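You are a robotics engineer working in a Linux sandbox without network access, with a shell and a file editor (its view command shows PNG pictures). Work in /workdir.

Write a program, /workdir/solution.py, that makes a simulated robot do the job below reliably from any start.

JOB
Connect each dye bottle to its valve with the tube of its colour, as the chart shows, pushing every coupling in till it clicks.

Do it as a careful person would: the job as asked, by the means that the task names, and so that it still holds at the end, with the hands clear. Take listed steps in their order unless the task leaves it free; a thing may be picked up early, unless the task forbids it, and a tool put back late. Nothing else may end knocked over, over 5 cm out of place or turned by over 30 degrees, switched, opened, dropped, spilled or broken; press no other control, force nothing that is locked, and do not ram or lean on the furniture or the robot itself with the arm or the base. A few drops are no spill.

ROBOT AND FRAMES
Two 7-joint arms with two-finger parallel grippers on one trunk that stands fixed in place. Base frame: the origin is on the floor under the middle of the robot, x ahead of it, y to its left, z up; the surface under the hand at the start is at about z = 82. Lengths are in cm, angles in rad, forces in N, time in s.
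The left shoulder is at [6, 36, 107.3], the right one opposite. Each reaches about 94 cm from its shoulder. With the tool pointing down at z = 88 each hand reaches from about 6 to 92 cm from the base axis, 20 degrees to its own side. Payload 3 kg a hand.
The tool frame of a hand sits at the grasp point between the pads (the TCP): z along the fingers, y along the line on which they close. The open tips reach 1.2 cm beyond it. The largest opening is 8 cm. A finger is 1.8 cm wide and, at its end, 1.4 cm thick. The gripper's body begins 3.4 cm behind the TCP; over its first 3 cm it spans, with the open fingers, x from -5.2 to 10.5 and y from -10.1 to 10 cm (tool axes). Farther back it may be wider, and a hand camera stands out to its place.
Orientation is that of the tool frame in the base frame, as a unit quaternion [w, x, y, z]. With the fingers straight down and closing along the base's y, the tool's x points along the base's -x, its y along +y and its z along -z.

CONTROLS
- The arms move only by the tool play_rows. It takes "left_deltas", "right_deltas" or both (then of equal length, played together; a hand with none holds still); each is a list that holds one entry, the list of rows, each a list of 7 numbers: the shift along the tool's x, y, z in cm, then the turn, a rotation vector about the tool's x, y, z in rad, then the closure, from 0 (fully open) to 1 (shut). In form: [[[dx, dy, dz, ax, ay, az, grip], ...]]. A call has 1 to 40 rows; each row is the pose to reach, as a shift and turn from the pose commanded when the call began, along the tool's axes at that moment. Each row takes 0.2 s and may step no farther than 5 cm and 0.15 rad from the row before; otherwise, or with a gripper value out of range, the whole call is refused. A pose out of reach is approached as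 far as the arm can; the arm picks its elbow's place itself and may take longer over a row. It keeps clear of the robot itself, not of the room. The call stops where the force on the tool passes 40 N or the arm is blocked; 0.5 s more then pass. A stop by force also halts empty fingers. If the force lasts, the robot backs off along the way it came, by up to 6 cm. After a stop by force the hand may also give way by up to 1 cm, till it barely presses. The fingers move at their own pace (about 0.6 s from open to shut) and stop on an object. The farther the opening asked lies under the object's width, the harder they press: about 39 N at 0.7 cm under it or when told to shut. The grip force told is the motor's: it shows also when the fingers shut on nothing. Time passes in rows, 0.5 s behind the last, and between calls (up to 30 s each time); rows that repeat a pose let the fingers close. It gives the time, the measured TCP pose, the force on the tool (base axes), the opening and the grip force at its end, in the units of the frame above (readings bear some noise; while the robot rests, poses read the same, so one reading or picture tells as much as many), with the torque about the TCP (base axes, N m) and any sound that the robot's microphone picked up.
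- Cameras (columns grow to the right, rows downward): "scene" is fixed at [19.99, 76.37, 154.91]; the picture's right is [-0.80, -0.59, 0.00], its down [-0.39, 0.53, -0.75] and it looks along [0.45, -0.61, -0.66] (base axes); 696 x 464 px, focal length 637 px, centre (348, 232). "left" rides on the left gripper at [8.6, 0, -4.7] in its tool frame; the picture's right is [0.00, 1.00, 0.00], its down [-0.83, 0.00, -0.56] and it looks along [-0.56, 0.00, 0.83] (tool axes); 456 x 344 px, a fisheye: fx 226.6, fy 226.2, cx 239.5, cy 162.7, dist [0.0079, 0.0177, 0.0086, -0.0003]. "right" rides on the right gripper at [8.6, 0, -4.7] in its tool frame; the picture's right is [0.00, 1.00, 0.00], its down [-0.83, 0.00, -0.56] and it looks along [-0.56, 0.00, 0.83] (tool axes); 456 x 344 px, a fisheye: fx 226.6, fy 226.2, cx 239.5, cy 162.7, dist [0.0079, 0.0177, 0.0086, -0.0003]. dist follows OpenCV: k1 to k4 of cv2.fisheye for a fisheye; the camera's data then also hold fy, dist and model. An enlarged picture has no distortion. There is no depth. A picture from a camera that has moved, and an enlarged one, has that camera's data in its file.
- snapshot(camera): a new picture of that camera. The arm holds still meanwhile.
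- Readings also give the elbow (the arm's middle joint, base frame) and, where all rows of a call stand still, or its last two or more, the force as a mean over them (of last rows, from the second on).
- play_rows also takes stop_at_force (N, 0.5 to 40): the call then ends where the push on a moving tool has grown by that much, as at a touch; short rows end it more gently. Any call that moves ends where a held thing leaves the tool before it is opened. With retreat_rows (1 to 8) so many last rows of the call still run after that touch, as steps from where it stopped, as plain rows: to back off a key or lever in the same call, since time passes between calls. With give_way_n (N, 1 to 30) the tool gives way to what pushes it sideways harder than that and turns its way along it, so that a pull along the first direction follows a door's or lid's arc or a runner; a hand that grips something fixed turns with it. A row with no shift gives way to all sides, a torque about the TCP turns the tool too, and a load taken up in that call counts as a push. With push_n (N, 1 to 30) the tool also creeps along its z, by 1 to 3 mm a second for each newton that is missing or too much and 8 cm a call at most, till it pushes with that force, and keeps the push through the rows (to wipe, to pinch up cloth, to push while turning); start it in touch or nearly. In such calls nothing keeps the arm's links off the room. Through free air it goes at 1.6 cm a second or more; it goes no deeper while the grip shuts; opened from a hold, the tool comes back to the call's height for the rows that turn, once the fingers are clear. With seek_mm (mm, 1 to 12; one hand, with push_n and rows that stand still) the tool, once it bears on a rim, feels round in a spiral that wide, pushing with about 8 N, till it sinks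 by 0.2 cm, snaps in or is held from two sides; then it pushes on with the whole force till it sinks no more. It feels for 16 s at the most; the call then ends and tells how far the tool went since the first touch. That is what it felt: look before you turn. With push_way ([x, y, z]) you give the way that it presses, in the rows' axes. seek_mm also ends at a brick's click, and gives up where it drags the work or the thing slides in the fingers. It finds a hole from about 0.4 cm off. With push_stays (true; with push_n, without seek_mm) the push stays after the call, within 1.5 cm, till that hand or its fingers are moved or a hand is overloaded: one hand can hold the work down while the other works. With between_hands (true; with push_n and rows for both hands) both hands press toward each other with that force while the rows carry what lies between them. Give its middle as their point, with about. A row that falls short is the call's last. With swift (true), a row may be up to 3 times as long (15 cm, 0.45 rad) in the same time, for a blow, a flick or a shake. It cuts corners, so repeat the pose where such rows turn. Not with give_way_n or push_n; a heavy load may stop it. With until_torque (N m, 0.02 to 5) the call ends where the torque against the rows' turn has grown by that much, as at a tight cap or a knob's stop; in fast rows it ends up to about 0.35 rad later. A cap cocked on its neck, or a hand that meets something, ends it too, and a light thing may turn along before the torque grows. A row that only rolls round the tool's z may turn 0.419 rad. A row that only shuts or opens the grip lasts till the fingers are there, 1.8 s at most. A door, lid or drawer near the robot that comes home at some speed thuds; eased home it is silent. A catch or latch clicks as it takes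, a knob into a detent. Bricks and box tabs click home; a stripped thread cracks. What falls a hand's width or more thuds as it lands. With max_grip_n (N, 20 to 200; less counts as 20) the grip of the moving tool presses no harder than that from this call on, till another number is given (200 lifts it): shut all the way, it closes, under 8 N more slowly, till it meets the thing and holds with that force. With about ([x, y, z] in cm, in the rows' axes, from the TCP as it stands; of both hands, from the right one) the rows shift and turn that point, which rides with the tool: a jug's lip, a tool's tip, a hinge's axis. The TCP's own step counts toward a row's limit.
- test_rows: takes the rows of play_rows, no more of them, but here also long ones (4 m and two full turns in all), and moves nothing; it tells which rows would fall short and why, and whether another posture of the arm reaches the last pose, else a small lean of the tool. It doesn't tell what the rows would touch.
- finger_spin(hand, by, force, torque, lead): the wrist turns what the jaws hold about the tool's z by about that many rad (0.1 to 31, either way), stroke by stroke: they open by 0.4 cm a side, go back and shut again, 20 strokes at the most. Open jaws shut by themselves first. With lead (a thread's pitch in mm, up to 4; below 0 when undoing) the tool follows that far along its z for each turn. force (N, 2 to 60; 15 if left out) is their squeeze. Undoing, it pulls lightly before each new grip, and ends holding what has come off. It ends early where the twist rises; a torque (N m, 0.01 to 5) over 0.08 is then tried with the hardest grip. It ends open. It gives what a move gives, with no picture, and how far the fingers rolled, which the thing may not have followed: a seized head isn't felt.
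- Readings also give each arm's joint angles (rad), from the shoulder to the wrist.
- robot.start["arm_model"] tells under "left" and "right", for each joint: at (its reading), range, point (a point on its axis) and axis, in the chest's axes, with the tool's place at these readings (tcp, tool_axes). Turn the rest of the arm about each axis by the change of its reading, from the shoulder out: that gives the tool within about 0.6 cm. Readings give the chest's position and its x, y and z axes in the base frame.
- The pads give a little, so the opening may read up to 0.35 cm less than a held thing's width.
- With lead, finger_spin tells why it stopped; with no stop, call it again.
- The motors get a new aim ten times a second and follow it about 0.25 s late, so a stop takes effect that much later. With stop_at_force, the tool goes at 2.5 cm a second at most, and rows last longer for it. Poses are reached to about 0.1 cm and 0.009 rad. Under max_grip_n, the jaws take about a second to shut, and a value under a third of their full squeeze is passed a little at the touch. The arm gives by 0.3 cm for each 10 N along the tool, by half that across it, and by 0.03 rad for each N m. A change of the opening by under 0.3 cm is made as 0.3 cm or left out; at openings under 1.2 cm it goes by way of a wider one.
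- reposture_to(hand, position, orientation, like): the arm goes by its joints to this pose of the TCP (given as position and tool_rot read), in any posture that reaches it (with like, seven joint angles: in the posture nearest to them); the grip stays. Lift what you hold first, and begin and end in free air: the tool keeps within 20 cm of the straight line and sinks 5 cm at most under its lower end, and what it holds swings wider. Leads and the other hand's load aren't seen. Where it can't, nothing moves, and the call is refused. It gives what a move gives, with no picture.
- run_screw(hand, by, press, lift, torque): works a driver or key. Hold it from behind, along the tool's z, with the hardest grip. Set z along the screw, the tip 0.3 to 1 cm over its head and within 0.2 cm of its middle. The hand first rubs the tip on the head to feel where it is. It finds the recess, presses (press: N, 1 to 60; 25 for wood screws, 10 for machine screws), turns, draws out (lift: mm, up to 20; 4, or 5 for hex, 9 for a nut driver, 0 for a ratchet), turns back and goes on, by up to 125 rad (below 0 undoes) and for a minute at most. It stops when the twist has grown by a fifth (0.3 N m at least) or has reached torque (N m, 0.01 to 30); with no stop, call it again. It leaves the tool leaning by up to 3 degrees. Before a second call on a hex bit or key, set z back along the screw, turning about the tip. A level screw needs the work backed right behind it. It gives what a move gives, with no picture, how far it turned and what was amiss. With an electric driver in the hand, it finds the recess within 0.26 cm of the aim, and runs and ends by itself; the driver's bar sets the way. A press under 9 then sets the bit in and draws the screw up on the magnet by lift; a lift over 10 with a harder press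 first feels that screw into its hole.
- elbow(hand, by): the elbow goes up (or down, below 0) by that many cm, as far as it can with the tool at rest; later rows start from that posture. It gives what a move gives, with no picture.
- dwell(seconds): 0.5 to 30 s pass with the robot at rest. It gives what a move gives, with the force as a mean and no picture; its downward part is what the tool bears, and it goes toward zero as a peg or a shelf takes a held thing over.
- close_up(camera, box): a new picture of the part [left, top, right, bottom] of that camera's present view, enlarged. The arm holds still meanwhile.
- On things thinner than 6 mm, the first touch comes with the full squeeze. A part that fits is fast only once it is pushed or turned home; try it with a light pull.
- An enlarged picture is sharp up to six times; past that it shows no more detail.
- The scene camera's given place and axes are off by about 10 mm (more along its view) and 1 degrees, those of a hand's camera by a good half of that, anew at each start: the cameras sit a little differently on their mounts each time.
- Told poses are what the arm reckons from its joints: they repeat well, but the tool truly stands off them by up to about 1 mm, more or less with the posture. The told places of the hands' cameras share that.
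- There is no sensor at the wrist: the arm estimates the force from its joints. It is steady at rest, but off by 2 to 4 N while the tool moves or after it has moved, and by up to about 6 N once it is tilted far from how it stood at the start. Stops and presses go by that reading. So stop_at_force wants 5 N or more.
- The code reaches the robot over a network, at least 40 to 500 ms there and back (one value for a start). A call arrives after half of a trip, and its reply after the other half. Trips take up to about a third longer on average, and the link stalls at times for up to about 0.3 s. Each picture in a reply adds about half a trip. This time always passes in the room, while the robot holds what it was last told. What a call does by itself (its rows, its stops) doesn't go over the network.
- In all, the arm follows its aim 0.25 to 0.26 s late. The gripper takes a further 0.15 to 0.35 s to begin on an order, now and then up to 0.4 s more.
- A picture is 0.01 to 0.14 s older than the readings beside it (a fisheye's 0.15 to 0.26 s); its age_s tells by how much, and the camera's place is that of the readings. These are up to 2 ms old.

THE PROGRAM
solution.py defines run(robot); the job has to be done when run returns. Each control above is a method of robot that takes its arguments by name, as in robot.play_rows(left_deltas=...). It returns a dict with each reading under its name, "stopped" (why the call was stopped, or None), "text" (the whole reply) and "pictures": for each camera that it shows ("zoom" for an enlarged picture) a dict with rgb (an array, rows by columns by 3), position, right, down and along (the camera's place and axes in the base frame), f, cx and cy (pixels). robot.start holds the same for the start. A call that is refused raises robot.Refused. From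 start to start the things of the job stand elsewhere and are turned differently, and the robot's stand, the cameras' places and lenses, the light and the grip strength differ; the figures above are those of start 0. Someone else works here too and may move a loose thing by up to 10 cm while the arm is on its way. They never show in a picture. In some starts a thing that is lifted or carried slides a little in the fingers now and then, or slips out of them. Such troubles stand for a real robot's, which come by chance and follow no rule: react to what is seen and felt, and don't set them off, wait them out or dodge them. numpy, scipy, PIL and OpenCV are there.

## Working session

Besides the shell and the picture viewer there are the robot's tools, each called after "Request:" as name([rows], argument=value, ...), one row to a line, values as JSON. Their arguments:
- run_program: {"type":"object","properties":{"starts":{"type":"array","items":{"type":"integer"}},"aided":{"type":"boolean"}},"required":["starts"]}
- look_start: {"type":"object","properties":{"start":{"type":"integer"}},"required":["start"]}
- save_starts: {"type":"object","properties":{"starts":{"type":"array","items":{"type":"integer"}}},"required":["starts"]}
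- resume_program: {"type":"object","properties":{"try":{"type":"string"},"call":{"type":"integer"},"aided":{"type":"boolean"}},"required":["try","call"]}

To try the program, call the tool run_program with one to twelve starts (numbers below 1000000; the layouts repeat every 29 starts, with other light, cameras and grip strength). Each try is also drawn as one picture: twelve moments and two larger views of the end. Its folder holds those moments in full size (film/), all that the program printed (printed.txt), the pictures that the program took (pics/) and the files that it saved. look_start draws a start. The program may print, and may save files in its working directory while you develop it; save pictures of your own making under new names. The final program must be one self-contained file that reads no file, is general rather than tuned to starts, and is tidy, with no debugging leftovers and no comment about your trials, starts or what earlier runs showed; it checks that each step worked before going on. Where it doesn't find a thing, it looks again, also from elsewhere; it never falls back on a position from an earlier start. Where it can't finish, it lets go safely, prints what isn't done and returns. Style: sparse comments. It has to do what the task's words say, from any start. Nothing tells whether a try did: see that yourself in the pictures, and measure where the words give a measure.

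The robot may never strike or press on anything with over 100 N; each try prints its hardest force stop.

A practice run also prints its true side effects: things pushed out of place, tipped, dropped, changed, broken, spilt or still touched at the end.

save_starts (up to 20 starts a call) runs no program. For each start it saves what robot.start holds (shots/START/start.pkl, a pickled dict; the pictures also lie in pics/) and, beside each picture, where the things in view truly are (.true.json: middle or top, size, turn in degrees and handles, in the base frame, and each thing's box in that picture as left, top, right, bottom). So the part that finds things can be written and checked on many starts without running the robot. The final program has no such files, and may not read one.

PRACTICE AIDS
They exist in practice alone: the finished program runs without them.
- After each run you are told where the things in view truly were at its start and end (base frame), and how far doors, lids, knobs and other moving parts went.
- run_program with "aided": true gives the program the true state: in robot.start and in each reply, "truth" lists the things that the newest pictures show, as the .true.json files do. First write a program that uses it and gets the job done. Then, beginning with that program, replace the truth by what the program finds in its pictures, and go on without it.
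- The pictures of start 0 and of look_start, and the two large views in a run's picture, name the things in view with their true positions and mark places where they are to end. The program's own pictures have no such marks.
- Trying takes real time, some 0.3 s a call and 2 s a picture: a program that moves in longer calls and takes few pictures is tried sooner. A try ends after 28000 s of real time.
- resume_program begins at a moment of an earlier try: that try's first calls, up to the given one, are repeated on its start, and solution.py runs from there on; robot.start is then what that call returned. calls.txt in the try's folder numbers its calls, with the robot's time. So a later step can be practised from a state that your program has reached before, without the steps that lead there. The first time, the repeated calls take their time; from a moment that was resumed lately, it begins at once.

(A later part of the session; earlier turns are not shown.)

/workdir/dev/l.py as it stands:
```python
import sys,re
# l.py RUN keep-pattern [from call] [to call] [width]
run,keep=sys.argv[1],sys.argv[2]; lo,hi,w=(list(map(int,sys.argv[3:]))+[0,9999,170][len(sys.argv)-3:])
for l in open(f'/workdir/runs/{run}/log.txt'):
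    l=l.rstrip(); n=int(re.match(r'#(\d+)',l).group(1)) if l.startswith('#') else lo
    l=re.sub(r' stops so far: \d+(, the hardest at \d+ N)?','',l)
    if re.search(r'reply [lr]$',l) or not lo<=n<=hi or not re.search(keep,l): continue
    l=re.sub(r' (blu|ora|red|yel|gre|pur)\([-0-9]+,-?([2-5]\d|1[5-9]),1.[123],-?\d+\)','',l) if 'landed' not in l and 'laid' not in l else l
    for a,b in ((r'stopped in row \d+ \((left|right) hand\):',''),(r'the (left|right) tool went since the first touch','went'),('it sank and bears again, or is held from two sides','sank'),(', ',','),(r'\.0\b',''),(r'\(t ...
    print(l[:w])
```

Request:
run_program(starts=[66,67,68,69,70,72,73,74,75,77,80,81], aided=true)

```text
start 66: the program ran to its end; ended at 1174 s after 667 calls; force stops 2, the hardest at 40 N; side effects: du left is still touched; picture: runs/027_start66/film.png
truly, at the start (base frame, cm): red tube middle [56.2, -37.0, 82.8]; red coupling middle [66.9, -36.3, 83.2], turned -97.0 degrees; red coupling middle [66.4, -40.3, 83.2], turned -97.0 degrees; yellow tube middle [53.1, 11.4, 82.8]; yellow coupling middle [63.6, 13.5, 83.2], turned -90.0 degrees; yellow coupling middle [63.6, 9.5, 83.2], turned -90.0 degrees; blue tube middle [53.0, 27.5, 82.8]; blue coupling middle [63.6, 29.5, 83.2], turned -90.0 degrees; blue coupling middle [63.6, 25.5, 83.2], turned -90.0 degrees; green tube middle [55.2, -45.0, 82.8]; green coupling middle [65.9, -44.3, 83.2], turned -97.0 degrees; green coupling middle [65.4, -48.2, 83.2], turned -97.0 degrees; orange tube middle [53.1, 19.4, 82.8]; orange coupling middle [63.6, 21.5, 83.2], turned -90.0 degrees; orange coupling middle [63.6, 17.5, 83.2], turned -90.0 degrees; purple tube middle [57.2, -29.1, 82.8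]
truly, at the end (base frame, cm): red tube middle [54.6, 1.4, 87.4]; red coupling middle [58.2, -6.0, 84.6], turned -90.0 degrees; red coupling middle [66.5, 2.5, 90.8], turned -89.0 degrees; yellow tube middle [56.2, -3.3, 85.1]; yellow coupling middle [66.5, -1.7, 90.8], turned 90.0 degrees; yellow coupling middle [57.2, -15.3, 82.7], turned 17.0 degrees; blue tube middle [52.7, 27.6, 82.8]; blue coupling middle [63.1, 29.3, 83.2], turned -90.0 degrees; blue coupling middle [63.1, 27.3, 83.2], turned -81.0 degrees; green tube middle [54.5, -8.2, 84.8]; green coupling middle [58.2, -1.8, 84.6], turned -89.0 degrees; green coupling middle [66.6, -10.1, 90.8], turned -90.0 degrees; orange tube middle [52.4, 21.0, 82.8]; orange coupling middle [62.8, 24.6, 83.2], turned -81.0 degrees; orange coupling middle [62.8, 20.4, 83.3], turned -80.0 degrees; purple tube middle [55.4, -17.8, 86.3]
Trying again: the yellow tube is not in the fingers as it should be
Trying again: the yellow tube is not in the fingers as it should be
Trying again: the yellow tube is not in the fingers as it should be
Trying again: the yellow tube is not in the fingers as it should be
Trying again: the yellow tube is not in the fingers as it should be
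Trying again: the fingers don't get down to the yellow tube
Trying again: the fingers don't get down to the blue tube
Trying again: the fingers don't get down to the blue tube
Trying again: the fingers don't get down to the blue tube
ABORT too many troubles
time 1174.3 troubles 9 7 snaps 0 pops

start 67: the program ran to its end; ended at 1318 s after 702 calls; force stops 1, the hardest at 40 N; side effects: none; picture: runs/027_start67/film.png
truly, at the start (base frame, cm): red tube middle [58.1, -20.9, 82.8]; red coupling middle [68.5, -18.8, 83.2], turned -90.0 degrees; red coupling middle [68.5, -22.8, 83.2], turned -90.0 degrees; yellow tube middle [52.3, 28.6, 82.8]; yellow coupling middle [62.8, 30.4, 83.2], turned -91.0 degrees; yellow coupling middle [62.7, 26.4, 83.2], turned -91.0 degrees; blue tube middle [52.6, 44.7, 82.8]; blue coupling middle [63.2, 46.4, 83.2], turned -91.0 degrees; blue coupling middle [63.1, 42.4, 83.2], turned -91.0 degrees; green tube middle [58.1, -28.9, 82.8]; green coupling middle [68.6, -26.8, 83.2], turned -90.0 degrees; green coupling middle [68.6, -30.8, 83.2], turned -90.0 degrees; orange tube middle [52.5, 36.6, 82.8]; orange coupling middle [63.0, 38.4, 83.2], turned -91.0 degrees; orange coupling middle [62.9, 34.4, 83.2], turned -91.0 degrees; purple tube middle [58.0, -13.0, 82.8]
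truly, at the end (base frame, cm): red tube middle [55.1, 16.3, 87.2]; red coupling middle [58.9, 8.9, 84.6], turned -89.0 degrees; red coupling middle [67.0, 17.6, 90.8], turned -88.0 degrees; yellow tube middle [58.0, 13.4, 86.0]; yellow coupling middle [58.7, 17.3, 84.6], turned -89.0 degrees; yellow coupling middle [67.1, 13.4, 90.8], turned -88.0 degrees; blue tube middle [54.9, 7.8, 87.6]; blue coupling middle [59.1, 0.6, 84.6], turned -89.0 degrees; blue coupling middle [67.2, 9.2, 90.8], turned -88.0 degrees; green tube middle [57.2, 4.7, 87.2]; green coupling middle [58.8, 13.1, 84.6], turned -88.0 degrees; green coupling middle [67.3, 5.0, 90.8], turned -88.0 degrees; orange tube middle [55.8, -5.6, 88.5]; orange coupling middle [59.3, -3.7, 84.6], turned -88.0 degrees; orange coupling middle [67.5, 0.8, 90.7], turned -89.0 degrees; purple tube middle [56.9, -2.9, 85.3]
Trying again: the orange tube is not in the fingers as it should be
Trying again: the orange tube is not in the fingers as it should be
time 1318.3 troubles 2 12 snaps 0 pops

start 68: the program ran to its end; ended at 1202 s after 628 calls; force stops 1, the hardest at 40 N; side effects: none; picture: runs/027_start68/film.png
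truly, at the start (base frame, cm): red tube middle [52.0, -37.1, 82.8]; red coupling middle [62.6, -37.7, 83.2], turned -104.0 degrees; red coupling middle [61.6, -41.5, 83.2], turned -104.0 degrees; yellow tube middle [48.1, 11.4, 82.8]; yellow coupling middle [58.5, 13.5, 83.2], turned -90.0 degrees; yellow coupling middle [58.5, 9.5, 83.2], turned -90.0 degrees; blue tube middle [48.0, 27.5, 82.8]; blue coupling middle [58.5, 29.5, 83.2], turned -90.0 degrees; blue coupling middle [58.5, 25.5, 83.2], turned -90.0 degrees; green tube middle [50.0, -44.8, 82.8]; green coupling middle [60.7, -45.4, 83.2], turned -104.0 degrees; green coupling middle [59.7, -49.3, 83.2], turned -104.0 degrees; orange tube middle [48.1, 19.4, 82.8]; orange coupling middle [58.5, 21.5, 83.2], turned -90.0 degrees; orange coupling middle [58.5, 17.5, 83.2], turned -90.0 degrees; purple tube middle [53.9, -29.3, 82.8]
truly, at the end (base frame, cm): red tube middle [50.1, 1.6, 87.3]; red coupling middle [53.6, -5.8, 84.6], turned -91.0 degrees; red coupling middle [62.0, 2.5, 90.8], turned -91.0 degrees; yellow tube middle [50.7, -3.3, 84.8]; yellow coupling middle [53.7, 2.5, 84.6], turned -91.0 degrees; yellow coupling middle [61.9, -1.7, 90.8], turned -91.0 degrees; blue tube middle [49.8, -6.6, 87.3]; blue coupling middle [53.5, -14.2, 84.6], turned -91.0 degrees; blue coupling middle [61.9, -6.0, 90.8], turned -91.0 degrees; green tube middle [50.1, -8.3, 84.6]; green coupling middle [53.6, -1.7, 84.6], turned -91.0 degrees; green coupling middle [61.8, -10.1, 90.8], turned -91.0 degrees; orange tube middle [49.1, -18.7, 89.6]; orange coupling middle [53.4, -18.4, 84.6], turned -91.0 degrees; orange coupling middle [61.8, -14.4, 90.8], turned -90.0 degrees; purple tube middle [51.2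, -17.9, 85.2]
Trying again: the left hand can't be lifted: stopped in row 5 (left hand): the held thing left the tool; the commanded pose is now the measured one
time 1202.1 troubles 1 12 snaps 0 pops

start 69: the program ran to its end; ended at 916 s after 515 calls; force stops 1, the hardest at 40 N; side effects: du base was pushed out of place; du red tube a is still touched; du yellow tube b is still touched; du green tube a is still touched; du yellow tube is still touched; du green tube is still touched; picture: runs/027_start69/film.png
truly, at the start (base frame, cm): red tube middle [43.6, -41.0, 82.8]; red coupling middle [53.4, -36.9, 83.2], turned -78.0 degrees; red coupling middle [54.2, -40.8, 83.2], turned -78.0 degrees; yellow tube middle [43.1, 11.4, 82.8]; yellow coupling middle [53.6, 13.5, 83.2], turned -90.0 degrees; yellow coupling middle [53.6, 9.5, 83.2], turned -90.0 degrees; blue tube middle [43.0, 27.5, 82.8]; blue coupling middle [53.6, 29.5, 83.2], turned -90.0 degrees; blue coupling middle [53.6, 25.5, 83.2], turned -90.0 degrees; green tube middle [45.2, -48.8, 82.8]; green coupling middle [55.0, -44.7, 83.2], turned -78.0 degrees; green coupling middle [55.8, -48.6, 83.2], turned -78.0 degrees; orange tube middle [43.1, 19.4, 82.8]; orange coupling middle [53.6, 21.5, 83.2], turned -90.0 degrees; orange coupling middle [53.6, 17.5, 83.2], turned -90.0 degrees; purple tube middle [42.0, -33.2, 82.8]
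truly, at the end (base frame, cm): red tube middle [25.1, -24.6, 85.7]; red coupling middle [16.2, -26.4, 75.1], turned 39.0 degrees; red coupling middle [37.8, -19.6, 83.0], turned -99.0 degrees; yellow tube middle [11.7, -9.8, 75.5]; yellow coupling middle [11.7, -15.2, 74.9], turned 7.0 degrees; yellow coupling middle [13.8, -11.8, 75.2], turned 97.0 degrees; blue tube middle [42.9, 27.2, 82.8]; blue coupling middle [53.4, 29.5, 83.2], turned -88.0 degrees; blue coupling middle [53.4, 25.5, 83.2], turned -88.0 degrees; green tube middle [8.4, -20.2, 80.4]; green coupling middle [14.6, -15.9, 75.4], turned -84.0 degrees; green coupling middle [19.7, -22.7, 85.5], turned -75.0 degrees; orange tube middle [43.0, 19.1, 82.8]; orange coupling middle [53.4, 21.5, 83.2], turned -88.0 degrees; orange coupling middle [53.5, 17.5, 83.2], turned -88.0 degrees; purple tube middle [42.0, -33.3, 82.8]
Trying again: the sockets are not where the unit seemed to be
Trying again: the red coupling sits badly in the fingers
Trying again: the red tube is not in the fingers as it should be
Trying again: the unit is not where it was
Trying again: the unit is not where it was
Trying again: the unit is not where it was
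Trying again: the unit is not where it was
Trying again: the unit is not where it was
Trying again: the unit is not where it was
ABORT too many troubles
time 915.4 troubles 9 4 snaps 1 pops

start 70: the program ran to its end; ended at 1290 s after 705 calls; force stops 4, the hardest at 40 N; side effects: none; picture: runs/027_start70/film.png
truly, at the start (base frame, cm): red tube middle [56.2, -42.3, 82.8]; red coupling middle [66.6, -40.2, 83.2], turned -90.0 degrees; red coupling middle [66.6, -44.2, 83.2], turned -90.0 degrees; yellow tube middle [46.3, 12.3, 82.8]; yellow coupling middle [56.9, 13.7, 83.2], turned -94.0 degrees; yellow coupling middle [56.7, 9.7, 83.2], turned -94.0 degrees; blue tube middle [47.3, 28.4, 82.8]; blue coupling middle [58.0, 29.7, 83.2], turned -94.0 degrees; blue coupling middle [57.7, 25.7, 83.2], turned -94.0 degrees; green tube middle [56.1, -50.3, 82.8]; green coupling middle [66.6, -48.2, 83.2], turned -90.0 degrees; green coupling middle [66.7, -52.2, 83.2], turned -90.0 degrees; orange tube middle [46.9, 20.3, 82.8]; orange coupling middle [57.4, 21.7, 83.2], turned -94.0 degrees; orange coupling middle [57.2, 17.7, 83.2], turned -94.0 degrees; purple tube middle [56.1, -34.3, 82.8]
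truly, at the end (base frame, cm): red tube middle [49.3, 1.6, 87.2]; red coupling middle [52.6, -6.0, 84.6], turned -92.0 degrees; red coupling middle [61.0, 2.2, 90.8], turned -91.0 degrees; yellow tube middle [49.7, -3.3, 84.8]; yellow coupling middle [52.8, 2.4, 84.6], turned -91.0 degrees; yellow coupling middle [61.0, -2.0, 90.8], turned -91.0 degrees; blue tube middle [49.0, -6.7, 87.2]; blue coupling middle [52.4, -14.4, 84.6], turned -92.0 degrees; blue coupling middle [60.9, -6.2, 90.8], turned -91.0 degrees; green tube middle [48.6, -9.5, 85.1]; green coupling middle [52.7, -1.8, 84.6], turned -91.0 degrees; green coupling middle [60.8, -10.4, 90.8], turned -91.0 degrees; orange tube middle [47.8, -18.5, 89.8]; orange coupling middle [52.3, -18.6, 84.6], turned -91.0 degrees; orange coupling middle [60.6, -14.6, 90.8], turned -91.0 degrees; purple tube middle [50.0, -18.0, 85.3]
Trying again: the fingers don't get down to the purple tube
time 1289.4 troubles 1 12 snaps 0 pops

start 72: the program ran to its end; ended at 1433 s after 668 calls; force stops 4, the hardest at 40 N; side effects: none; picture: runs/027_start72/film.png
truly, at the start (base frame, cm): red tube middle [54.4, -43.4, 82.8]; red coupling middle [65.0, -42.3, 83.2], turned -95.0 degrees; red coupling middle [64.7, -46.2, 83.2], turned -95.0 degrees; yellow tube middle [46.9, 7.4, 82.8]; yellow coupling middle [57.4, 9.2, 83.2], turned -91.0 degrees; yellow coupling middle [57.3, 5.2, 83.2], turned -91.0 degrees; blue tube middle [47.2, 23.5, 82.8]; blue coupling middle [57.7, 25.2, 83.2], turned -91.0 degrees; blue coupling middle [57.6, 21.2, 83.2], turned -91.0 degrees; green tube middle [53.7, -51.4, 82.8]; green coupling middle [64.4, -50.2, 83.2], turned -95.0 degrees; green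 coupling middle [64.0, -54.2, 83.2], turned -95.0 degrees; orange tube middle [47.1, 15.4, 82.8]; orange coupling middle [57.6, 17.2, 83.2], turned -91.0 degrees; orange coupling middle [57.5, 13.2, 83.2], turned -91.0 degrees; purple tube middle [55.0, -35.5, 82.8]
truly, at the end (base frame, cm): red tube middle [50.3, -3.3, 87.3]; red coupling middle [53.8, -10.7, 84.6], turned -91.0 degrees; red coupling middle [62.3, -2.5, 90.8], turned -91.0 degrees; yellow tube middle [52.0, -7.0, 85.9]; yellow coupling middle [54.0, -2.3, 84.6], turned -91.0 degrees; yellow coupling middle [62.2, -6.7, 90.8], turned -91.0 degrees; blue tube middle [50.1, -11.4, 87.2]; blue coupling middle [53.6, -19.1, 84.6], turned -92.0 degrees; blue coupling middle [62.1, -10.9, 90.8], turned -91.0 degrees; green tube middle [50.4, -13.1, 84.6]; green coupling middle [53.9, -6.5, 84.6], turned -91.0 degrees; green coupling middle [62.0, -15.1, 90.8], turned -91.0 degrees; orange tube middle [48.9, -22.6, 89.9]; orange coupling middle [53.5, -23.3, 84.6], turned -91.0 degrees; orange coupling middle [61.9, -19.3, 90.8], turned -91.0 degrees; purple tube middle [52.2, -22.2, 85.0]
time 1431.8 troubles 0 12 snaps 0 pops

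start 73: the program ran to its end; ended at 1211 s after 644 calls; force stops 1, the hardest at 40 N; side effects: none; picture: runs/027_start73/film.png
truly, at the start (base frame, cm): red tube middle [60.6, -33.3, 82.8]; red coupling middle [71.2, -32.6, 83.2], turned -98.0 degrees; red coupling middle [70.7, -36.6, 83.2], turned -97.0 degrees; yellow tube middle [53.1, 16.4, 82.8]; yellow coupling middle [63.6, 18.5, 83.2], turned -90.0 degrees; yellow coupling middle [63.6, 14.5, 83.2], turned -90.0 degrees; blue tube middle [53.0, 32.5, 82.8]; blue coupling middle [63.6, 34.5, 83.2], turned -90.0 degrees; blue coupling middle [63.6, 30.5, 83.2], turned -90.0 degrees; green tube middle [59.5, -41.2, 82.8]; green coupling middle [70.2, -40.6, 83.2], turned -98.0 degrees; green coupling middle [69.6, -44.5, 83.2], turned -97.0 degrees; orange tube middle [53.1, 24.4, 82.8]; orange coupling middle [63.6, 26.5, 83.2], turned -90.0 degrees; orange coupling middle [63.6, 22.5, 83.2], turned -90.0 degrees; purple tube middle [61.6, -25.4, 82.8]
truly, at the end (base frame, cm): red tube middle [54.7, 6.2, 87.2]; red coupling middle [58.3, -1.3, 84.6], turned -90.0 degrees; red coupling middle [66.5, 7.2, 90.8], turned -89.0 degrees; yellow tube middle [56.3, 2.4, 85.8]; yellow coupling middle [58.2, 7.1, 84.6], turned -89.0 degrees; yellow coupling middle [66.5, 3.0, 90.8], turned -89.0 degrees; blue tube middle [54.5, -2.2, 87.4]; blue coupling middle [58.4, -9.6, 84.6], turned -90.0 degrees; blue coupling middle [66.6, -1.2, 90.8], turned -89.0 degrees; green tube middle [54.7, -3.5, 84.6]; green coupling middle [58.2, 2.9, 84.6], turned -89.0 degrees; green coupling middle [66.6, -5.4, 90.8], turned -89.0 degrees; orange tube middle [54.0, -13.9, 89.7]; orange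 coupling middle [58.4, -13.8, 84.6], turned -90.0 degrees; orange coupling middle [66.7, -9.6, 90.8], turned -89.0 degrees; purple tube middle [57.2, -12.8, 84.9]
Trying again: the blue tube is not in the fingers as it should be
time 1211.0 troubles 1 12 snaps 0 pops

start 74: the program ran to its end; ended at 1323 s after 675 calls; force stops 0; side effects: none; picture: runs/027_start74/film.png
truly, at the start (base frame, cm): red tube middle [61.2, -25.8, 82.8]; red coupling middle [71.6, -23.9, 83.2], turned -90.0 degrees; red coupling middle [71.6, -27.9, 83.2], turned -90.0 degrees; yellow tube middle [57.9, 21.7, 82.8]; yellow coupling middle [68.4, 23.7, 83.2], turned -90.0 degrees; yellow coupling middle [68.4, 19.7, 83.2], turned -90.0 degrees; blue tube middle [58.0, 37.8, 82.8]; blue coupling middle [68.5, 39.7, 83.2], turned -90.0 degrees; blue coupling middle [68.5, 35.7, 83.2], turned -90.0 degrees; green tube middle [61.1, -33.8, 82.8]; green coupling middle [71.6, -31.9, 83.2], turned -90.0 degrees; green coupling middle [71.5, -35.9, 83.2], turned -90.0 degrees; orange tube middle [58.0, 29.7, 82.8]; orange coupling middle [68.5, 31.7, 83.2], turned -90.0 degrees; orange coupling middle [68.4, 27.7, 83.2], turned -90.0 degrees; purple tube middle [61.2, -17.9, 82.8]
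truly, at the end (base frame, cm): red tube middle [59.6, 11.1, 87.2]; red coupling middle [63.5, 3.8, 84.6], turned -88.0 degrees; red coupling middle [71.4, 12.5, 90.8], turned -88.0 degrees; yellow tube middle [60.3, 6.4, 84.8]; yellow coupling middle [63.2, 12.2, 84.6], turned -88.0 degrees; yellow coupling middle [71.7, 8.3, 90.8], turned -88.0 degrees; blue tube middle [59.9, 2.9, 87.2]; blue coupling middle [63.8, -4.6, 84.6], turned -88.0 degrees; blue coupling middle [71.8, 4.1, 90.8], turned -88.0 degrees; green tube middle [59.9, 1.5, 84.6]; green coupling middle [63.4, 8.0, 84.6], turned -88.0 degrees; green coupling middle [72.0, -0.1, 90.8], turned -88.0 degrees; orange tube middle [59.9, -9.7, 89.3]; orange coupling middle [64.0, -8.8, 84.6], turned -88.0 degrees; orange coupling middle [72.1, -4.3, 90.8], turned -87.0 degrees; purple tube middle [62.6, -7.6, 84.9]
Trying again: the fingers don't get down to the blue tube
Trying again: the fingers don't get down to the blue tube
time 1323.0 troubles 2 12 snaps 0 pops

start 75: the program ran to its end; ended at 1116 s after 612 calls; force stops 3, the hardest at 40 N; side effects: none; picture: runs/027_start75/film.png
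truly, at the start (base frame, cm): red tube middle [62.4, -32.0, 82.8]; red coupling middle [73.0, -31.9, 83.2], turned -100.0 degrees; red coupling middle [72.3, -35.8, 83.2], turned -100.0 degrees; yellow tube middle [53.1, 21.4, 82.8]; yellow coupling middle [63.6, 23.5, 83.2], turned -90.0 degrees; yellow coupling middle [63.6, 19.5, 83.2], turned -90.0 degrees; blue tube middle [53.1, 37.5, 82.8]; blue coupling middle [63.6, 39.5, 83.2], turned -90.0 degrees; blue coupling middle [63.6, 35.5, 83.2], turned -90.0 degrees; green tube middle [60.9, -39.9, 82.8]; green coupling middle [71.6, -39.8, 83.2], turned -100.0 degrees; green coupling middle [70.9, -43.7, 83.2], turned -100.0 degrees; orange tube middle [53.1, 29.4, 82.8]; orange coupling middle [63.6, 31.5, 83.2], turned -90.0 degrees; orange coupling middle [63.6, 27.5, 83.2], turned -90.0 degrees; purple tube middle [63.7, -24.2, 82.8]
truly, at the end (base frame, cm): red tube middle [46.0, 19.4, 88.2]; red coupling middle [56.4, 17.2, 91.6], turned -104.0 degrees; red coupling middle [45.5, 12.1, 85.9], turned -108.0 degrees; yellow tube middle [42.7, 15.8, 86.4]; yellow coupling middle [47.6, 23.5, 85.0], turned 59.0 degrees; yellow coupling middle [48.1, 20.1, 85.9], turned 72.0 degrees; blue tube middle [53.4, 39.3, 82.8]; blue coupling middle [63.9, 40.2, 83.2], turned -98.0 degrees; blue coupling middle [63.9, 36.3, 83.2], turned -97.0 degrees; green tube middle [51.0, 15.0, 92.0]; green coupling middle [46.8, 16.1, 86.0], turned -109.0 degrees; green coupling middle [52.3, 5.3, 91.4], turned -109.0 degrees; orange tube middle [53.5, 31.4, 82.8]; orange coupling middle [63.9, 32.2, 83.2], turned -99.0 degrees; orange coupling middle [63.8, 28.2, 83.2], turned -99.0 degrees; purple tube middle [63.4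, -17.8, 82.9]
Trying again: the red coupling sits badly in the fingers
Trying again: the unit is not where it was
Trying again: the unit is not where it was
Trying again: the unit is not where it was
Trying again: the unit is not where it was
Trying again: the unit is not where it was
Trying again: the unit is not where it was
Trying again: the unit is not where it was
Trying again: the unit is not where it was
ABORT too many troubles
time 1115.5 troubles 9 6 snaps 1 pops

start 77: the program ran to its end; ended at 1282 s after 653 calls; force stops 0; side effects: none; picture: runs/027_start77/film.png
truly, at the start (base frame, cm): red tube middle [53.4, -33.3, 82.8]; red coupling middle [63.9, -34.8, 83.2], turned -109.0 degrees; red coupling middle [62.6, -38.6, 83.2], turned -109.0 degrees; yellow tube middle [48.1, 16.4, 82.8]; yellow coupling middle [58.6, 18.5, 83.2], turned -90.0 degrees; yellow coupling middle [58.6, 14.5, 83.2], turned -90.0 degrees; blue tube middle [48.0, 32.5, 82.8]; blue coupling middle [58.6, 34.5, 83.2], turned -90.0 degrees; blue coupling middle [58.6, 30.5, 83.2], turned -90.0 degrees; green tube middle [50.7, -40.8, 82.8]; green coupling middle [61.3, -42.4, 83.2], turned -109.0 degrees; green coupling middle [60.0, -46.2, 83.2], turned -109.0 degrees; orange tube middle [48.1, 24.4, 82.8]; orange coupling middle [58.6, 26.5, 83.2], turned -90.0 degrees; orange coupling middle [58.6, 22.5, 83.2], turned -90.0 degrees; purple tube middle [56.0, -25.8, 82.8]
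truly, at the end (base frame, cm): red tube middle [49.7, 6.3, 87.1]; red coupling middle [53.5, -1.1, 84.6], turned -88.0 degrees; red coupling middle [61.5, 7.6, 90.8], turned -88.0 degrees; yellow tube middle [50.4, 1.4, 84.7]; yellow coupling middle [53.2, 7.3, 84.6], turned -88.0 degrees; yellow coupling middle [61.6, 3.4, 90.8], turned -88.0 degrees; blue tube middle [49.7, -2.1, 87.4]; blue coupling middle [53.8, -9.5, 84.6], turned -88.0 degrees; blue coupling middle [61.8, -0.8, 90.8], turned -88.0 degrees; green tube middle [50.0, -5.3, 85.3]; green coupling middle [53.4, 3.1, 84.6], turned -88.0 degrees; green coupling middle [62.0, -5.0, 90.8], turned -88.0 degrees; orange tube middle [49.2, -13.0, 90.0]; orange coupling middle [53.9, -13.7, 84.6], turned -89.0 degrees; orange coupling middle [62.1, -9.2, 90.8], turned -88.0 degrees; purple tube middle [49.6, -12.8, 85.4]
time 1281.2 troubles 0 12 snaps 0 pops

start 80: the program ran to its end; ended at 1690 s after 832 calls; force stops 3, the hardest at 40 N; side effects: none; picture: runs/027_start80/film.png
truly, at the start (base frame, cm): red tube middle [57.2, -37.9, 82.8]; red coupling middle [67.8, -36.9, 83.2], turned -95.0 degrees; red coupling middle [67.5, -40.9, 83.2], turned -95.0 degrees; yellow tube middle [48.1, 11.4, 82.8]; yellow coupling middle [58.5, 13.5, 83.2], turned -90.0 degrees; yellow coupling middle [58.5, 9.5, 83.2], turned -90.0 degrees; blue tube middle [48.0, 27.5, 82.8]; blue coupling middle [58.5, 29.5, 83.2], turned -90.0 degrees; blue coupling middle [58.5, 25.5, 83.2], turned -90.0 degrees; green tube middle [56.4, -45.9, 82.8]; green coupling middle [67.1, -44.9, 83.2], turned -95.0 degrees; green coupling middle [66.7, -48.8, 83.2], turned -95.0 degrees;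 orange tube middle [48.1, 19.4, 82.8]; orange coupling middle [58.5, 21.5, 83.2], turned -90.0 degrees; orange coupling middle [58.5, 17.5, 83.2], turned -90.0 degrees; purple tube middle [58.0, -30.0, 82.8]
truly, at the end (base frame, cm): red tube middle [50.2, -0.9, 87.1]; red coupling middle [54.7, -7.8, 84.6], turned -84.0 degrees; red coupling middle [62.0, 1.5, 90.8], turned -84.0 degrees; yellow tube middle [50.9, -5.3, 84.9]; yellow coupling middle [53.7, 0.6, 84.6], turned -83.0 degrees; yellow coupling middle [62.5, -2.7, 90.8], turned -83.0 degrees; blue tube middle [50.3, -10.5, 88.6]; blue coupling middle [55.6, -16.1, 84.6], turned -84.0 degrees; blue coupling middle [63.0, -6.8, 90.8], turned -83.0 degrees; green tube middle [50.9, -11.3, 85.1]; green coupling middle [54.2, -3.6, 84.6], turned -83.0 degrees; green coupling middle [63.4, -11.0, 90.8], turned -83.0 degrees; orange tube middle [51.5, -20.0, 90.0]; orange coupling middle [56.1, -20.3, 84.6], turned -84.0 degrees; orange coupling middle [63.9, -15.2, 90.8], turned -84.0 degrees; purple tube middle [56.7, -16.3, 88.3]
Trying again: the purple coupling has tilted in the fingers
Trying again: the fingers don't get down to the purple tube
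Trying again: the fingers don't get down to the blue coupling
Not done: the purple tube is not connected to valve 4.
time 1689.4 troubles 3 11 snaps 0 pops

start 81: the program ran to its end; ended at 1220 s after 647 calls; force stops 0; side effects: none; picture: runs/027_start81/film.png
truly, at the start (base frame, cm): red tube middle [49.7, -38.8, 82.8]; red coupling middle [59.8, -35.5, 83.2], turned -83.0 degrees; red coupling middle [60.3, -39.5, 83.2], turned -83.0 degrees; yellow tube middle [48.1, 11.4, 82.8]; yellow coupling middle [58.6, 13.5, 83.2], turned -90.0 degrees; yellow coupling middle [58.6, 9.5, 83.2], turned -90.0 degrees; blue tube middle [48.0, 27.5, 82.8]; blue coupling middle [58.6, 29.5, 83.2], turned -90.0 degrees; blue coupling middle [58.6, 25.5, 83.2], turned -90.0 degrees; green tube middle [50.5, -46.7, 82.8]; green coupling middle [60.7, -43.5, 83.2], turned -83.0 degrees; green coupling middle [61.2, -47.4, 83.2], turned -83.0 degrees; orange tube middle [48.1, 19.4, 82.8]; orange coupling middle [58.6, 21.5, 83.2], turned -90.0 degrees; orange coupling middle [58.6, 17.5, 83.2], turned -90.0 degrees; purple tube middle [48.7, -30.8, 82.8]
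truly, at the end (base frame, cm): red tube middle [49.6, 1.5, 87.3]; red coupling middle [53.2, -5.9, 84.6], turned -90.0 degrees; red coupling middle [61.5, 2.5, 90.8], turned -90.0 degrees; yellow tube middle [51.3, -2.3, 85.9]; yellow coupling middle [53.2, 2.4, 84.6], turned -90.0 degrees; yellow coupling middle [61.5, -1.7, 90.8], turned -90.0 degrees; blue tube middle [49.6, -6.8, 87.1]; blue coupling middle [53.2, -14.4, 84.6], turned -90.0 degrees; blue coupling middle [61.5, -5.9, 90.8], turned -90.0 degrees; green tube middle [49.6, -8.3, 84.6]; green coupling middle [53.2, -1.8, 84.6], turned -90.0 degrees; green coupling middle [61.5, -10.1, 90.8], turned -90.0 degrees; orange tube middle [48.8, -18.4, 89.8]; orange coupling middle [53.3, -18.5, 84.6], turned -90.0 degrees; orange coupling middle [61.5, -14.3, 90.8], turned -90.0 degrees; purple tube middle [49.0, -18.0, 85.6]
Trying again: the left hand was stopped: stopped in row 3 (left hand): the held thing left the tool; the commanded pose is now the measured one
time 1219.7 troubles 1 12 snaps 0 pops
```

```bash
cd /workdir && ls runs | grep 027 | tr '\n' ' '; echo; for r in runs/027_*; do echo "== $r"; python dev/l.py $(basename $r) "CORRUPT|TROUBLE|SNAG|LOOSE|GONE|40 N|overload|pop|thud|left the tool" 0 9999 150; done
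```

```text
027_start66 027_start67 027_start68 027_start69 027_start70 027_start72 027_start73 027_start74 027_start75 027_start77 027_start80 027_start81 
== runs/027_start66
#37 p15 t49 CORRUPT (-6,6,0) -.15
#52 p17 t68 TROUBLE the yellow tube is not in the fingers as it should be yel(9,13,1.1,0) [[-.419,.525,.888,2.311,-1.176,.529,1.408],[-.12,-.574,-.279
#97 p26 t147 TROUBLE the yellow tube is not in the fingers as it should be yel(1,12,1.2,9) yel(2,10,1.3,-21) [[.328,.204,.22,2.482,.096,.654,-2.723],[
#122 p32 t190 TROUBLE the yellow tube is not in the fingers as it should be yel(1,12,1.2,10) yel(2,10,1.2,-21) [[.246,.278,.363,2.412,-.009,.644,-2.63
#123 p32 t191 reply l the force on the tool passed its limit at 40 N 
#151 p39 t238 TROUBLE the yellow tube is not in the fingers as it should be yel(2,10,1.4,-13) yel(2,12,1.1,17) [[.311,.321,.199,2.375,-.38,.33,.744],[
#181 p48 t290 TROUBLE the yellow tube is not in the fingers as it should be yel(2,10,1.3,-16) yel(2,12,1.1,8) [[.965,.223,-.38,2.459,.279,.684,-2.923]
#251 p66 t404 TROUBLE the fingers don't get down to the yellow tube yel(0,9,1.4,-13) yel(-2,11,1.1,20) [[.127,.278,.475,2.471,-.911,.339,1.426],[-.248
#609 p119 t1078 reply r heard: snap the force on the tool passed its limit at 40 N 
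#634 p122 t1120 TROUBLE the fingers don't get down to the blue tube blu(4,35,1.4,9) blu(4,37,1.4,0) ora(4,28,1.5,10) ora(4,33,1.4,9) yel(-2,-7,.9,-73)
#650 p124 t1147 TROUBLE the fingers don't get down to the blue tube blu(4,35,1.4,9) blu(4,37,1.4,0) ora(4,28,1.5,10) ora(4,33,1.4,9) yel(-2,-7,.9,-73)
#666 p126 t1174 TROUBLE the fingers don't get down to the blue tube blu(4,35,1.4,9) blu(4,37,1.4,0) ora(4,28,1.5,10) ora(4,33,1.4,9) yel(-2,-7,.9,-73)
== runs/027_start67
#36 p15 t46 CORRUPT (4,-8,0) .1
#290 p51 t548 reply l heard: snap the force on the tool passed its limit at 40 N 
#587 p92 t1116 TROUBLE the orange tube is not in the fingers as it should be ora(-13,-27,.5,-67) [[-.136,-.51,-.361,2.498,-.101,.949,-.428],[-1.375,-.
#607 p95 t1150 TROUBLE the orange tube is not in the fingers as it should be ora(-12,-27,.5,-68) [[-.136,-.51,-.361,2.498,-.101,.949,-.428],[-1.374,-.
== runs/027_start68
#85 p22 t147 reply l the force on the tool passed its limit at 40 N 
#282 p48 t542 reply l heard: thud the held thing left the tool
#282 p48 t542 TROUBLE the left hand can't be lifted: the held thing left the tool
== runs/027_start69
#13 p6 t18 TROUBLE the sockets are not where the unit seemed to be [[-.075,-.602,-.278,2.581,-.113,.953,-.267],[.175,-.272,.496,2.726,-.232,.393,.871]
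#126 p32 t222 reply l the force on the tool passed its limit at 40 N 
#318 p57 t611 TROUBLE the red coupling sits badly in the fingers gre(-2,5,2.5,5) gre(7,-2,8.7,5) red(-12,-11,.6,-72) red(-7,0,10.6,-1) yel(-2,10,2.5,6
#323 p58 t618 reply l heard: pop
#360 p75 t668 TROUBLE the red tube is not in the fingers as it should be gre(-8,3,2.5,18) gre(2,-3,8.7,18) red(-12,-13,.6,-73) red(-7,15,.6,0) yel(-3,
#401 p87 t740 TROUBLE the unit is not where it was gre(-27,-11,4.7,26) gre(-33,-6,-6.3,17) red(-25,-16,4.8,4) red(-5,9,19.1,4) yel(-34,-2,-6.9,27) yel
#429 p97 t785 TROUBLE the unit is not where it was blu(13,12,1.2,2) blu(13,8,1.2,2) gre(-20,-40,3.8,17) gre(-25,-34,-6.5,8) ora(13,4,1.2,2) ora(14,0,1
#456 p109 t825 TROUBLE the unit is not where it was blu(20,10,1.2,2) blu(20,6,1.2,2) gre(-14,-42,3.5,15) gre(-19,-35,-6.6,6) ora(20,-2,1.2,2) ora(20,2
#475 p118 t853 TROUBLE the unit is not where it was blu(13,12,1.2,2) blu(13,8,1.2,2) gre(-20,-41,3.5,15) gre(-26,-34,-6.6,6) ora(13,4,1.2,2) ora(14,0,
#494 p127 t881 TROUBLE the unit is not where it was blu(14,12,1.2,2) blu(14,8,1.2,2) gre(-20,-40,3.5,15) gre(-25,-33,-6.6,6) ora(14,0,1.2,2) ora(14,4,
#514 p136 t915 TROUBLE the unit is not where it was blu(13,12,1.2,2) blu(13,8,1.2,2) gre(-20,-41,3.5,15) gre(-25,-34,-6.6,6) ora(13,4,1.2,2) ora(14,0,
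== runs/027_start70
#36 p15 t46 CORRUPT (7,4.2,0) 0
#225 p41 t409 reply r the force on the tool passed its limit at 40 N 
#368 p59 t672 TROUBLE the fingers don't get down to the purple tube [[-.051,-.663,-.105,2.642,-.044,.96,-.115],[.14,.442,-.066,2.236,.063,.173,.019]]
#429 p67 t781 reply r the force on the tool passed its limit at 40 N 
#447 p69 t819 reply r heard: snap the force on the tool passed its limit at 40 N 
#615 p92 t1139 reply r the force on the tool passed its limit at 40 N 
== runs/027_start72
#37 p15 t62 CORRUPT (4,-8,0) .1
#100 p26 t196 reply r the force on the tool passed its limit at 40 N 
#216 p42 t456 reply r the force on the tool passed its limit at 40 N 
#314 p55 t673 reply r the force on the tool passed its limit at 40 N 
#518 p82 t1120 reply r the force on the tool passed its limit at 40 N 
== runs/027_start73
#470 p73 t899 reply r the force on the tool passed its limit at 40 N 
#470 p73 t899 TROUBLE the blue tube is not in the fingers as it should be blu(-12,-21,.7,-55) [[-.084,-.62,-.201,2.602,-.077,.956,-.229],[.721,.162,-.
== runs/027_start74
#472 p72 t934 TROUBLE the fingers don't get down to the blue tube blu(-14,-22,.7,-65) gre(-2,6,2.6,2) red(6,11,8.8,2) yel(-2,10,2.6,2) yel(7,6,8.8,2) 
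#488 p74 t965 TROUBLE the fingers don't get down to the blue tube blu(-14,-22,.7,-65) gre(-2,6,2.6,2) red(6,11,8.8,2) yel(-2,10,2.6,2) yel(7,6,8.8,2) 
== runs/027_start75
#108 p25 t191 reply l the force on the tool passed its limit at 40 N 
#227 p40 t445 reply r heard: snap the force on the tool passed its limit at 40 N 
#289 p48 t571 reply l the force on the tool passed its limit at 40 N 
#301 p50 t593 TROUBLE the red coupling sits badly in the fingers gre(-2,6,2.5,6) gre(7,-2,8.7,6) red(-14,-12,.6,-63) red(-8,0,10.7,4) yel(-2,10,2.6,9)
#308 p51 t603 reply l heard: pop
#464 p90 t883 TROUBLE the unit is not where it was gre(5,12,9.3,-19) gre(7,24,3.9,-19) red(15,19,9.5,-14) red(4,21,3.8,-18) yel(10,27,3.8,-18) yel(12,
#493 p100 t934 TROUBLE the unit is not where it was gre(-2,6,4,-19) gre(6,-2,9.4,-19) red(-2,2,3.9,-18) red(7,10,9.6,-14) yel(-2,10,3.9,-18) yel(-4,14
#514 p109 t964 TROUBLE the unit is not where it was gre(-2,6,4,-19) gre(6,-2,9.4,-19) red(-2,2,3.9,-18) red(7,10,9.6,-14) yel(-2,10,3.9,-18) yel(-4,14
#533 p118 t993 TROUBLE the unit is not where it was gre(-2,6,4,-19) gre(6,-2,9.4,-19) red(-2,2,3.9,-18) red(7,10,9.6,-14) yel(-2,10,3.9,-18) yel(-4,14
#553 p127 t1026 TROUBLE the unit is not where it was gre(-2,6,4,-19) gre(6,-2,9.4,-19) red(-2,2,3.9,-18) red(7,10,9.6,-14) yel(-2,10,3.9,-18) yel(-4,1
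#572 p136 t1054 TROUBLE the unit is not where it was gre(-2,6,4,-19) gre(6,-2,9.4,-19) red(-2,2,3.9,-18) red(7,10,9.6,-14) yel(-2,10,3.9,-18) yel(-4,1
#592 p145 t1088 TROUBLE the unit is not where it was gre(-2,6,4,-19) gre(6,-2,9.4,-19) red(-2,2,3.9,-18) red(7,10,9.6,-14) yel(-2,10,3.9,-18) yel(-4,1
#611 p154 t1116 TROUBLE the unit is not where it was gre(-2,6,4,-19) gre(6,-2,9.4,-19) red(-2,2,3.9,-18) red(7,10,9.6,-14) yel(-2,10,3.9,-18) yel(-4,1
== runs/027_start77
== runs/027_start80
#36 p15 t56 CORRUPT (7,4.2,0) 0
#345 p59 t715 TROUBLE the purple coupling has tilted in the fingers [[-.054,-.654,-.11,2.635,-.04,.963,-.133],[-.099,0,.627,2.461,-.002,.675,.529]]
#431 p72 t880 reply r the force on the tool passed its limit at 40 N 
#453 p75 t921 reply r the force on the tool passed its limit at 40 N 
#496 p81 t1001 TROUBLE the fingers don't get down to the purple tube [[-.054,-.656,-.108,2.637,-.04,.963,-.133],[-1.325,.874,1.302,2.597,-1.415,.585,.
#637 p100 t1295 TROUBLE the fingers don't get down to the blue coupling blu(-10,-18,1,-34) [[-.052,-.667,-.108,2.644,-.045,.963,-.117],[-.044,.248,.39
#790 p120 t1638 reply r heard: snap the force on the tool passed its limit at 40 N 
== runs/027_start81
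#37 p15 t50 CORRUPT (4,-8,0) .1
#53 p17 t75 reply l heard: thud the held thing left the tool
#53 p17 t75 TROUBLE the left hand was stopped: the held thing left the tool
```

```bash
cd /workdir && python dev/l.py 027_start69 "." 268 402 250 | head -60
```

```text
#268 p50 t509 top [-8.08,-17.01,41.86] [-1.07,.7,0] red(-11,-9,10.4,-55) red(-8,-18,44.2,-60)
#270 p50 t514 landed [-12.25,-10.13,10.15] [-1.07,.25,0] blu(4,34,1.2,0) blu(4,38,1.2,0) ora(4,26,1.2,0) ora(4,30,1.2,0) red(-12,-11,12,-61) red(-13,-12,.7,-51)
#272 p51 t517 track [-.02,-.03,0] -.87 [3,4,5,6,11] 8 3 False
#274 p52 t519 gauge red [42.55,-8,92.86] [.97,-.01,-.25] .85 [.31,-.02,-.65] [1,0,0] 1.29 TRUE ([43.1,-8,92.7],-1,15)
#274 p52 t519 lean .25 .25
#279 p52 t527 aim [-.02,.25,0] red [45.78,-5.88,85.27] socket [49.26,-5.96,84.56] [-1.297,-.524,2.114,2.464,.808,.337,.176] TRUE ([46.7,-5.9,84.6],-1,0)
#280 p52 t530 in True [.08,.05,.02] [-4.6,-1.2,.6] red [46.44,-5.85,85.33] TRUE ([47.3,-5.8,84.6],-1,0)
#281 p52 t535 pressed [.58,.03,.05] [-7.5,.5,0] red [46.94,-5.87,85.36] TRUE ([47.8,-5.8,84.6],-1,1)
#290 p53 t552 posture right [-.843,-.469,.255,2.473,.278,.972,-.745] [-.072,-.506,-.447,2.475,-.145,.955,-.414] [-.01,-.02,.03]
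#292 p54 t558 track [.04,.16,.18] -1 [3,4,5,8,10,11] 8 5 False
#294 p55 t560 inside 2 red [47.29,-5.79,84.84] [1,-.01,.01] 1 [.58,-.02,.09] TRUE ([47.8,-5.9,84.5],0,-2)
#298 p55 t567 width 1.32
#299 p55 t570 posture right [-.073,-.506,-.447,2.475,-.145,.955,-.415] [1.04,-1.501,-1.011,2.363,-1.178,1.712,.34] [.05,.05,0]
#303 p55 t580 hold [.01,-.07,.04] [2.9,-.2,28.4] [1.642,-1.45,-1.883,2.564,-1.963,.471,-.541]
#304 p55 t582 push 21 False [] [.36,-.03,-.02] [-18.2,4.4,1.6] red [47.32,-5.71,85.53] TRUE ([47.7,-5.8,84.4],0,-6)
#305 p55 t584 push 23 False [] [.96,-.03,.05] [-18.1,3.1,5.5] red [47.92,-5.72,85.6] TRUE ([47.8,-5.8,84.4],-1,-5)
#306 p55 t588 push 23 False [] [1.28,-.02,.05] [-22.5,5.9,7] red [48.24,-5.71,85.6] TRUE ([47.8,-5.8,84.4],0,-6)
#307 p55 t589 push None True [] [1.37,.03,.09] [3.8,-.2,-1.3] red [48.33,-5.66,85.64] TRUE ([47.9,-5.8,84.4],-1,-5)
#312 p55 t602 posture right [.737,-1.054,-1.025,2.419,-.864,1.297,.14] [-.087,-.504,-.433,2.484,-.131,.951,-.419] [.02,.03,-.05]
#316 p56 t609 track [-.49,-.73,0] 1.62 [3,4,5,6,11] 8 3 False
#318 p57 t611 gauge red [40.94,-8.85,92.79] [.96,.04,-.29] .82 [-.87,.09,-1.25] [1,.02,-.05] 1.32 TRUE ([41.4,-8.9,92.7],-1,8)
#318 p57 t611 TROUBLE the red coupling sits badly in the fingers gre(-2,5,2.5,5) gre(7,-2,8.7,5) red(-12,-11,.6,-72) red(-7,0,10.6,-1) yel(-2,10,2.5,6) yel(6,6,8.8,11) [[.037,.393,.895,2.093,-.426,.84,1.211],[-.086,-.506,-.433,2.484,-.133,.949,-.417]
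#320 p57 t614 survey left [-9.11,1.99,17.37]
#321 p58 t614 spot [-8,15.5,-.9] .3
#323 p58 t618 reply l heard: pop
#329 p59 t629 laid [-8,15.5,-.9] blu(6,34,1.1,0) blu(6,38,1.1,0) gre(-8,3,2.5,18) gre(2,-3,8.7,18) ora(6,26,1.1,0) ora(6,30,1.1,0) red(-12,-13,.6,-74) red(-8,16,1.8,-6) yel(-3,7,6.1,-47) yel(-9,7,2.5,19)
#334 p61 t637 inside 0 yellow [46.88,1.82,84.56] [1,.03,0] 0 [1,0,0] TRUE ([45.3,-2.1,88.2],133,5)
#335 p62 t637 inside 1 green [47,-2.38,84.56] [1,.03,0] 0 [1,0,0] TRUE ([40.4,-5.9,84.6],18,0)
#336 p63 t637 inside 7 yellow [55.74,-1.98,90.77] [1,.01,-.04] .08 [1.45,.15,0] TRUE ([45.3,-2.1,88.2],133,5)
#339 p65 t640 inside 9 green [56.15,-10.38,90.78] [1,.05,-.03] .09 [1.62,.15,.02] TRUE ([51,-11.3,90.8],18,0)
#342 p67 t643 inside 0 yellow [46.88,1.82,84.56] [1,.03,0] 0 [1,0,0] TRUE ([45.3,-2.1,88.2],133,5)
#343 p68 t643 inside 1 green [47,-2.38,84.56] [1,.03,0] 0 [1,0,0] TRUE ([40.4,-5.9,84.6],18,0)
#344 p69 t643 inside 7 yellow [55.43,-2.38,90.75] [.99,.09,-.09] .24 [1.13,-.24,-.01] TRUE ([45.3,-2.1,88.2],133,5)
#347 p71 t647 inside 1 green [47,-2.38,84.56] [1,.03,0] 0 [1,0,0] TRUE ([40.4,-5.9,84.6],18,0)
#348 p72 t647 inside 7 yellow [56.32,-1.68,90.79] [1,.02,-.05] .25 [2.04,.44,.03] TRUE ([45.3,-2.1,88.2],133,5)
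#349 p73 t647 inside 9 green [56.9,-10.72,90.75] [1,.04,-.01] .24 [2.37,-.21,-.01] TRUE ([51,-11.3,90.8],18,0)
#349 p73 t647 depths {} unseen {0,1,9,7}
#351 p73 t652 posture right [-.134,-.482,-.401,2.464,-.101,.956,-.457] [-.108,-.489,-.422,2.466,-.124,.955,-.44] [-.03,.03,-.02]
#352 p73 t656 survey left [-9.07,15.49,17.46]
#353 p74 t656 seen red [39.25,6.85,83.11] [.99,.15,-.01] [-9.08,15.75,-1.63] 1.06 False [2.23,2.23] TRUE ([40.2,6.8,83.9],-6,-5)
#353 p74 t656 ADVANCE red 2 left 0 3.29 TRUE ([40.2,6.8,83.9],-6,-5) ([37.4,-22.3,82.7],-74,0)
#356 p75 t660 near red [38.88,6.86,84.1] [1,.02,-.02] .64 TRUE ([40.2,6.8,83.9],-6,-5)
#359 p75 t665 touch left 0 1.1 [.02,.23,0] 2.22 False [.04,.04,-.43] [-.126,.204,.759,2.623,-.977,.328,1.557]
#360 p75 t668 width .24
#360 p75 t668 TROUBLE the red tube is not in the fingers as it should be gre(-8,3,2.5,18) gre(2,-3,8.7,18) red(-12,-13,.6,-73) red(-7,15,.6,0) yel(-3,6,6,-41) yel(-9,7,2.5,19) [[-.117,.202,.752,2.625,-1.002,.323,1.578],[-.106,-.489,-.422,2.464,-.122,
#368 p76 t685 survey left [-9.14,15.66,17.28]
#370 p77 t687 survey left [-8.92,6.02,17.41]
#371 p78 t687 seen red [37.24,-21.68,83.11] [.33,-.94,-.02] [-11.9,-12.72,-1.63] 0 False [0,.09] TRUE ([37.4,-22.2,82.7],-70,0)
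#371 p78 t687 ADVANCE red 2 left 0 .77 TRUE ([41.7,5.7,83],9,18) ([37.4,-22.2,82.7],-70,0)
#374 p79 t693 near red [37.28,-21.6,83.18] [.34,-.94,-.04] .93 TRUE ([37.4,-22.2,82.7],-70,0)
#377 p79 t698 touch left 0 0 [-1.23,.21,0] 2.92 True [-.11,-.07,-.01] [.473,.686,.595,1.941,-.677,.487,.281]
#378 p79 t700 width 1.29
#383 p79 t713 top [-7.64,-17,41.95] [-1.02,.7,0] gre(-26,-11,5,28) gre(-32,-6,-6.1,18) red(-25,-15,12.8,-42) red(-7,-18,44.1,-51) yel(-33,-3,-6.9,29) yel(-36,-6,-7,-72)
#385 p79 t719 landed [-11.76,-9.87,10.11] [-1.02,.25,0] blu(6,34,1.1,2) blu(6,38,1.1,2) gre(-26,-11,4.9,27) gre(-32,-6,-6.2,18) ora(5,26,1.1,2) ora(5,30,1.1,2) red(-11,-11,11.7,-58) red(-31,-14,-6.9,-43) yel(-34,-3,-6.9,28) yel(-36,-6,-7,-73)
#387 p80 t722 track [0,0,0] 1.62 [] 8 0 False
#389 p81 t724 track [0,0,0] 1.62 [] 8 1 False
#391 p82 t726 track [0,0,0] 1.62 [] 8 1 False
#393 p83 t729 track [0,0,0] 1.62 [] 8 1 False
#395 p84 t732 track [7.73,20.14,0] -24 [] 8 0 True
#397 p85 t734 track [3.96,23.62,0] 30.43 [8] 8 0 True
```

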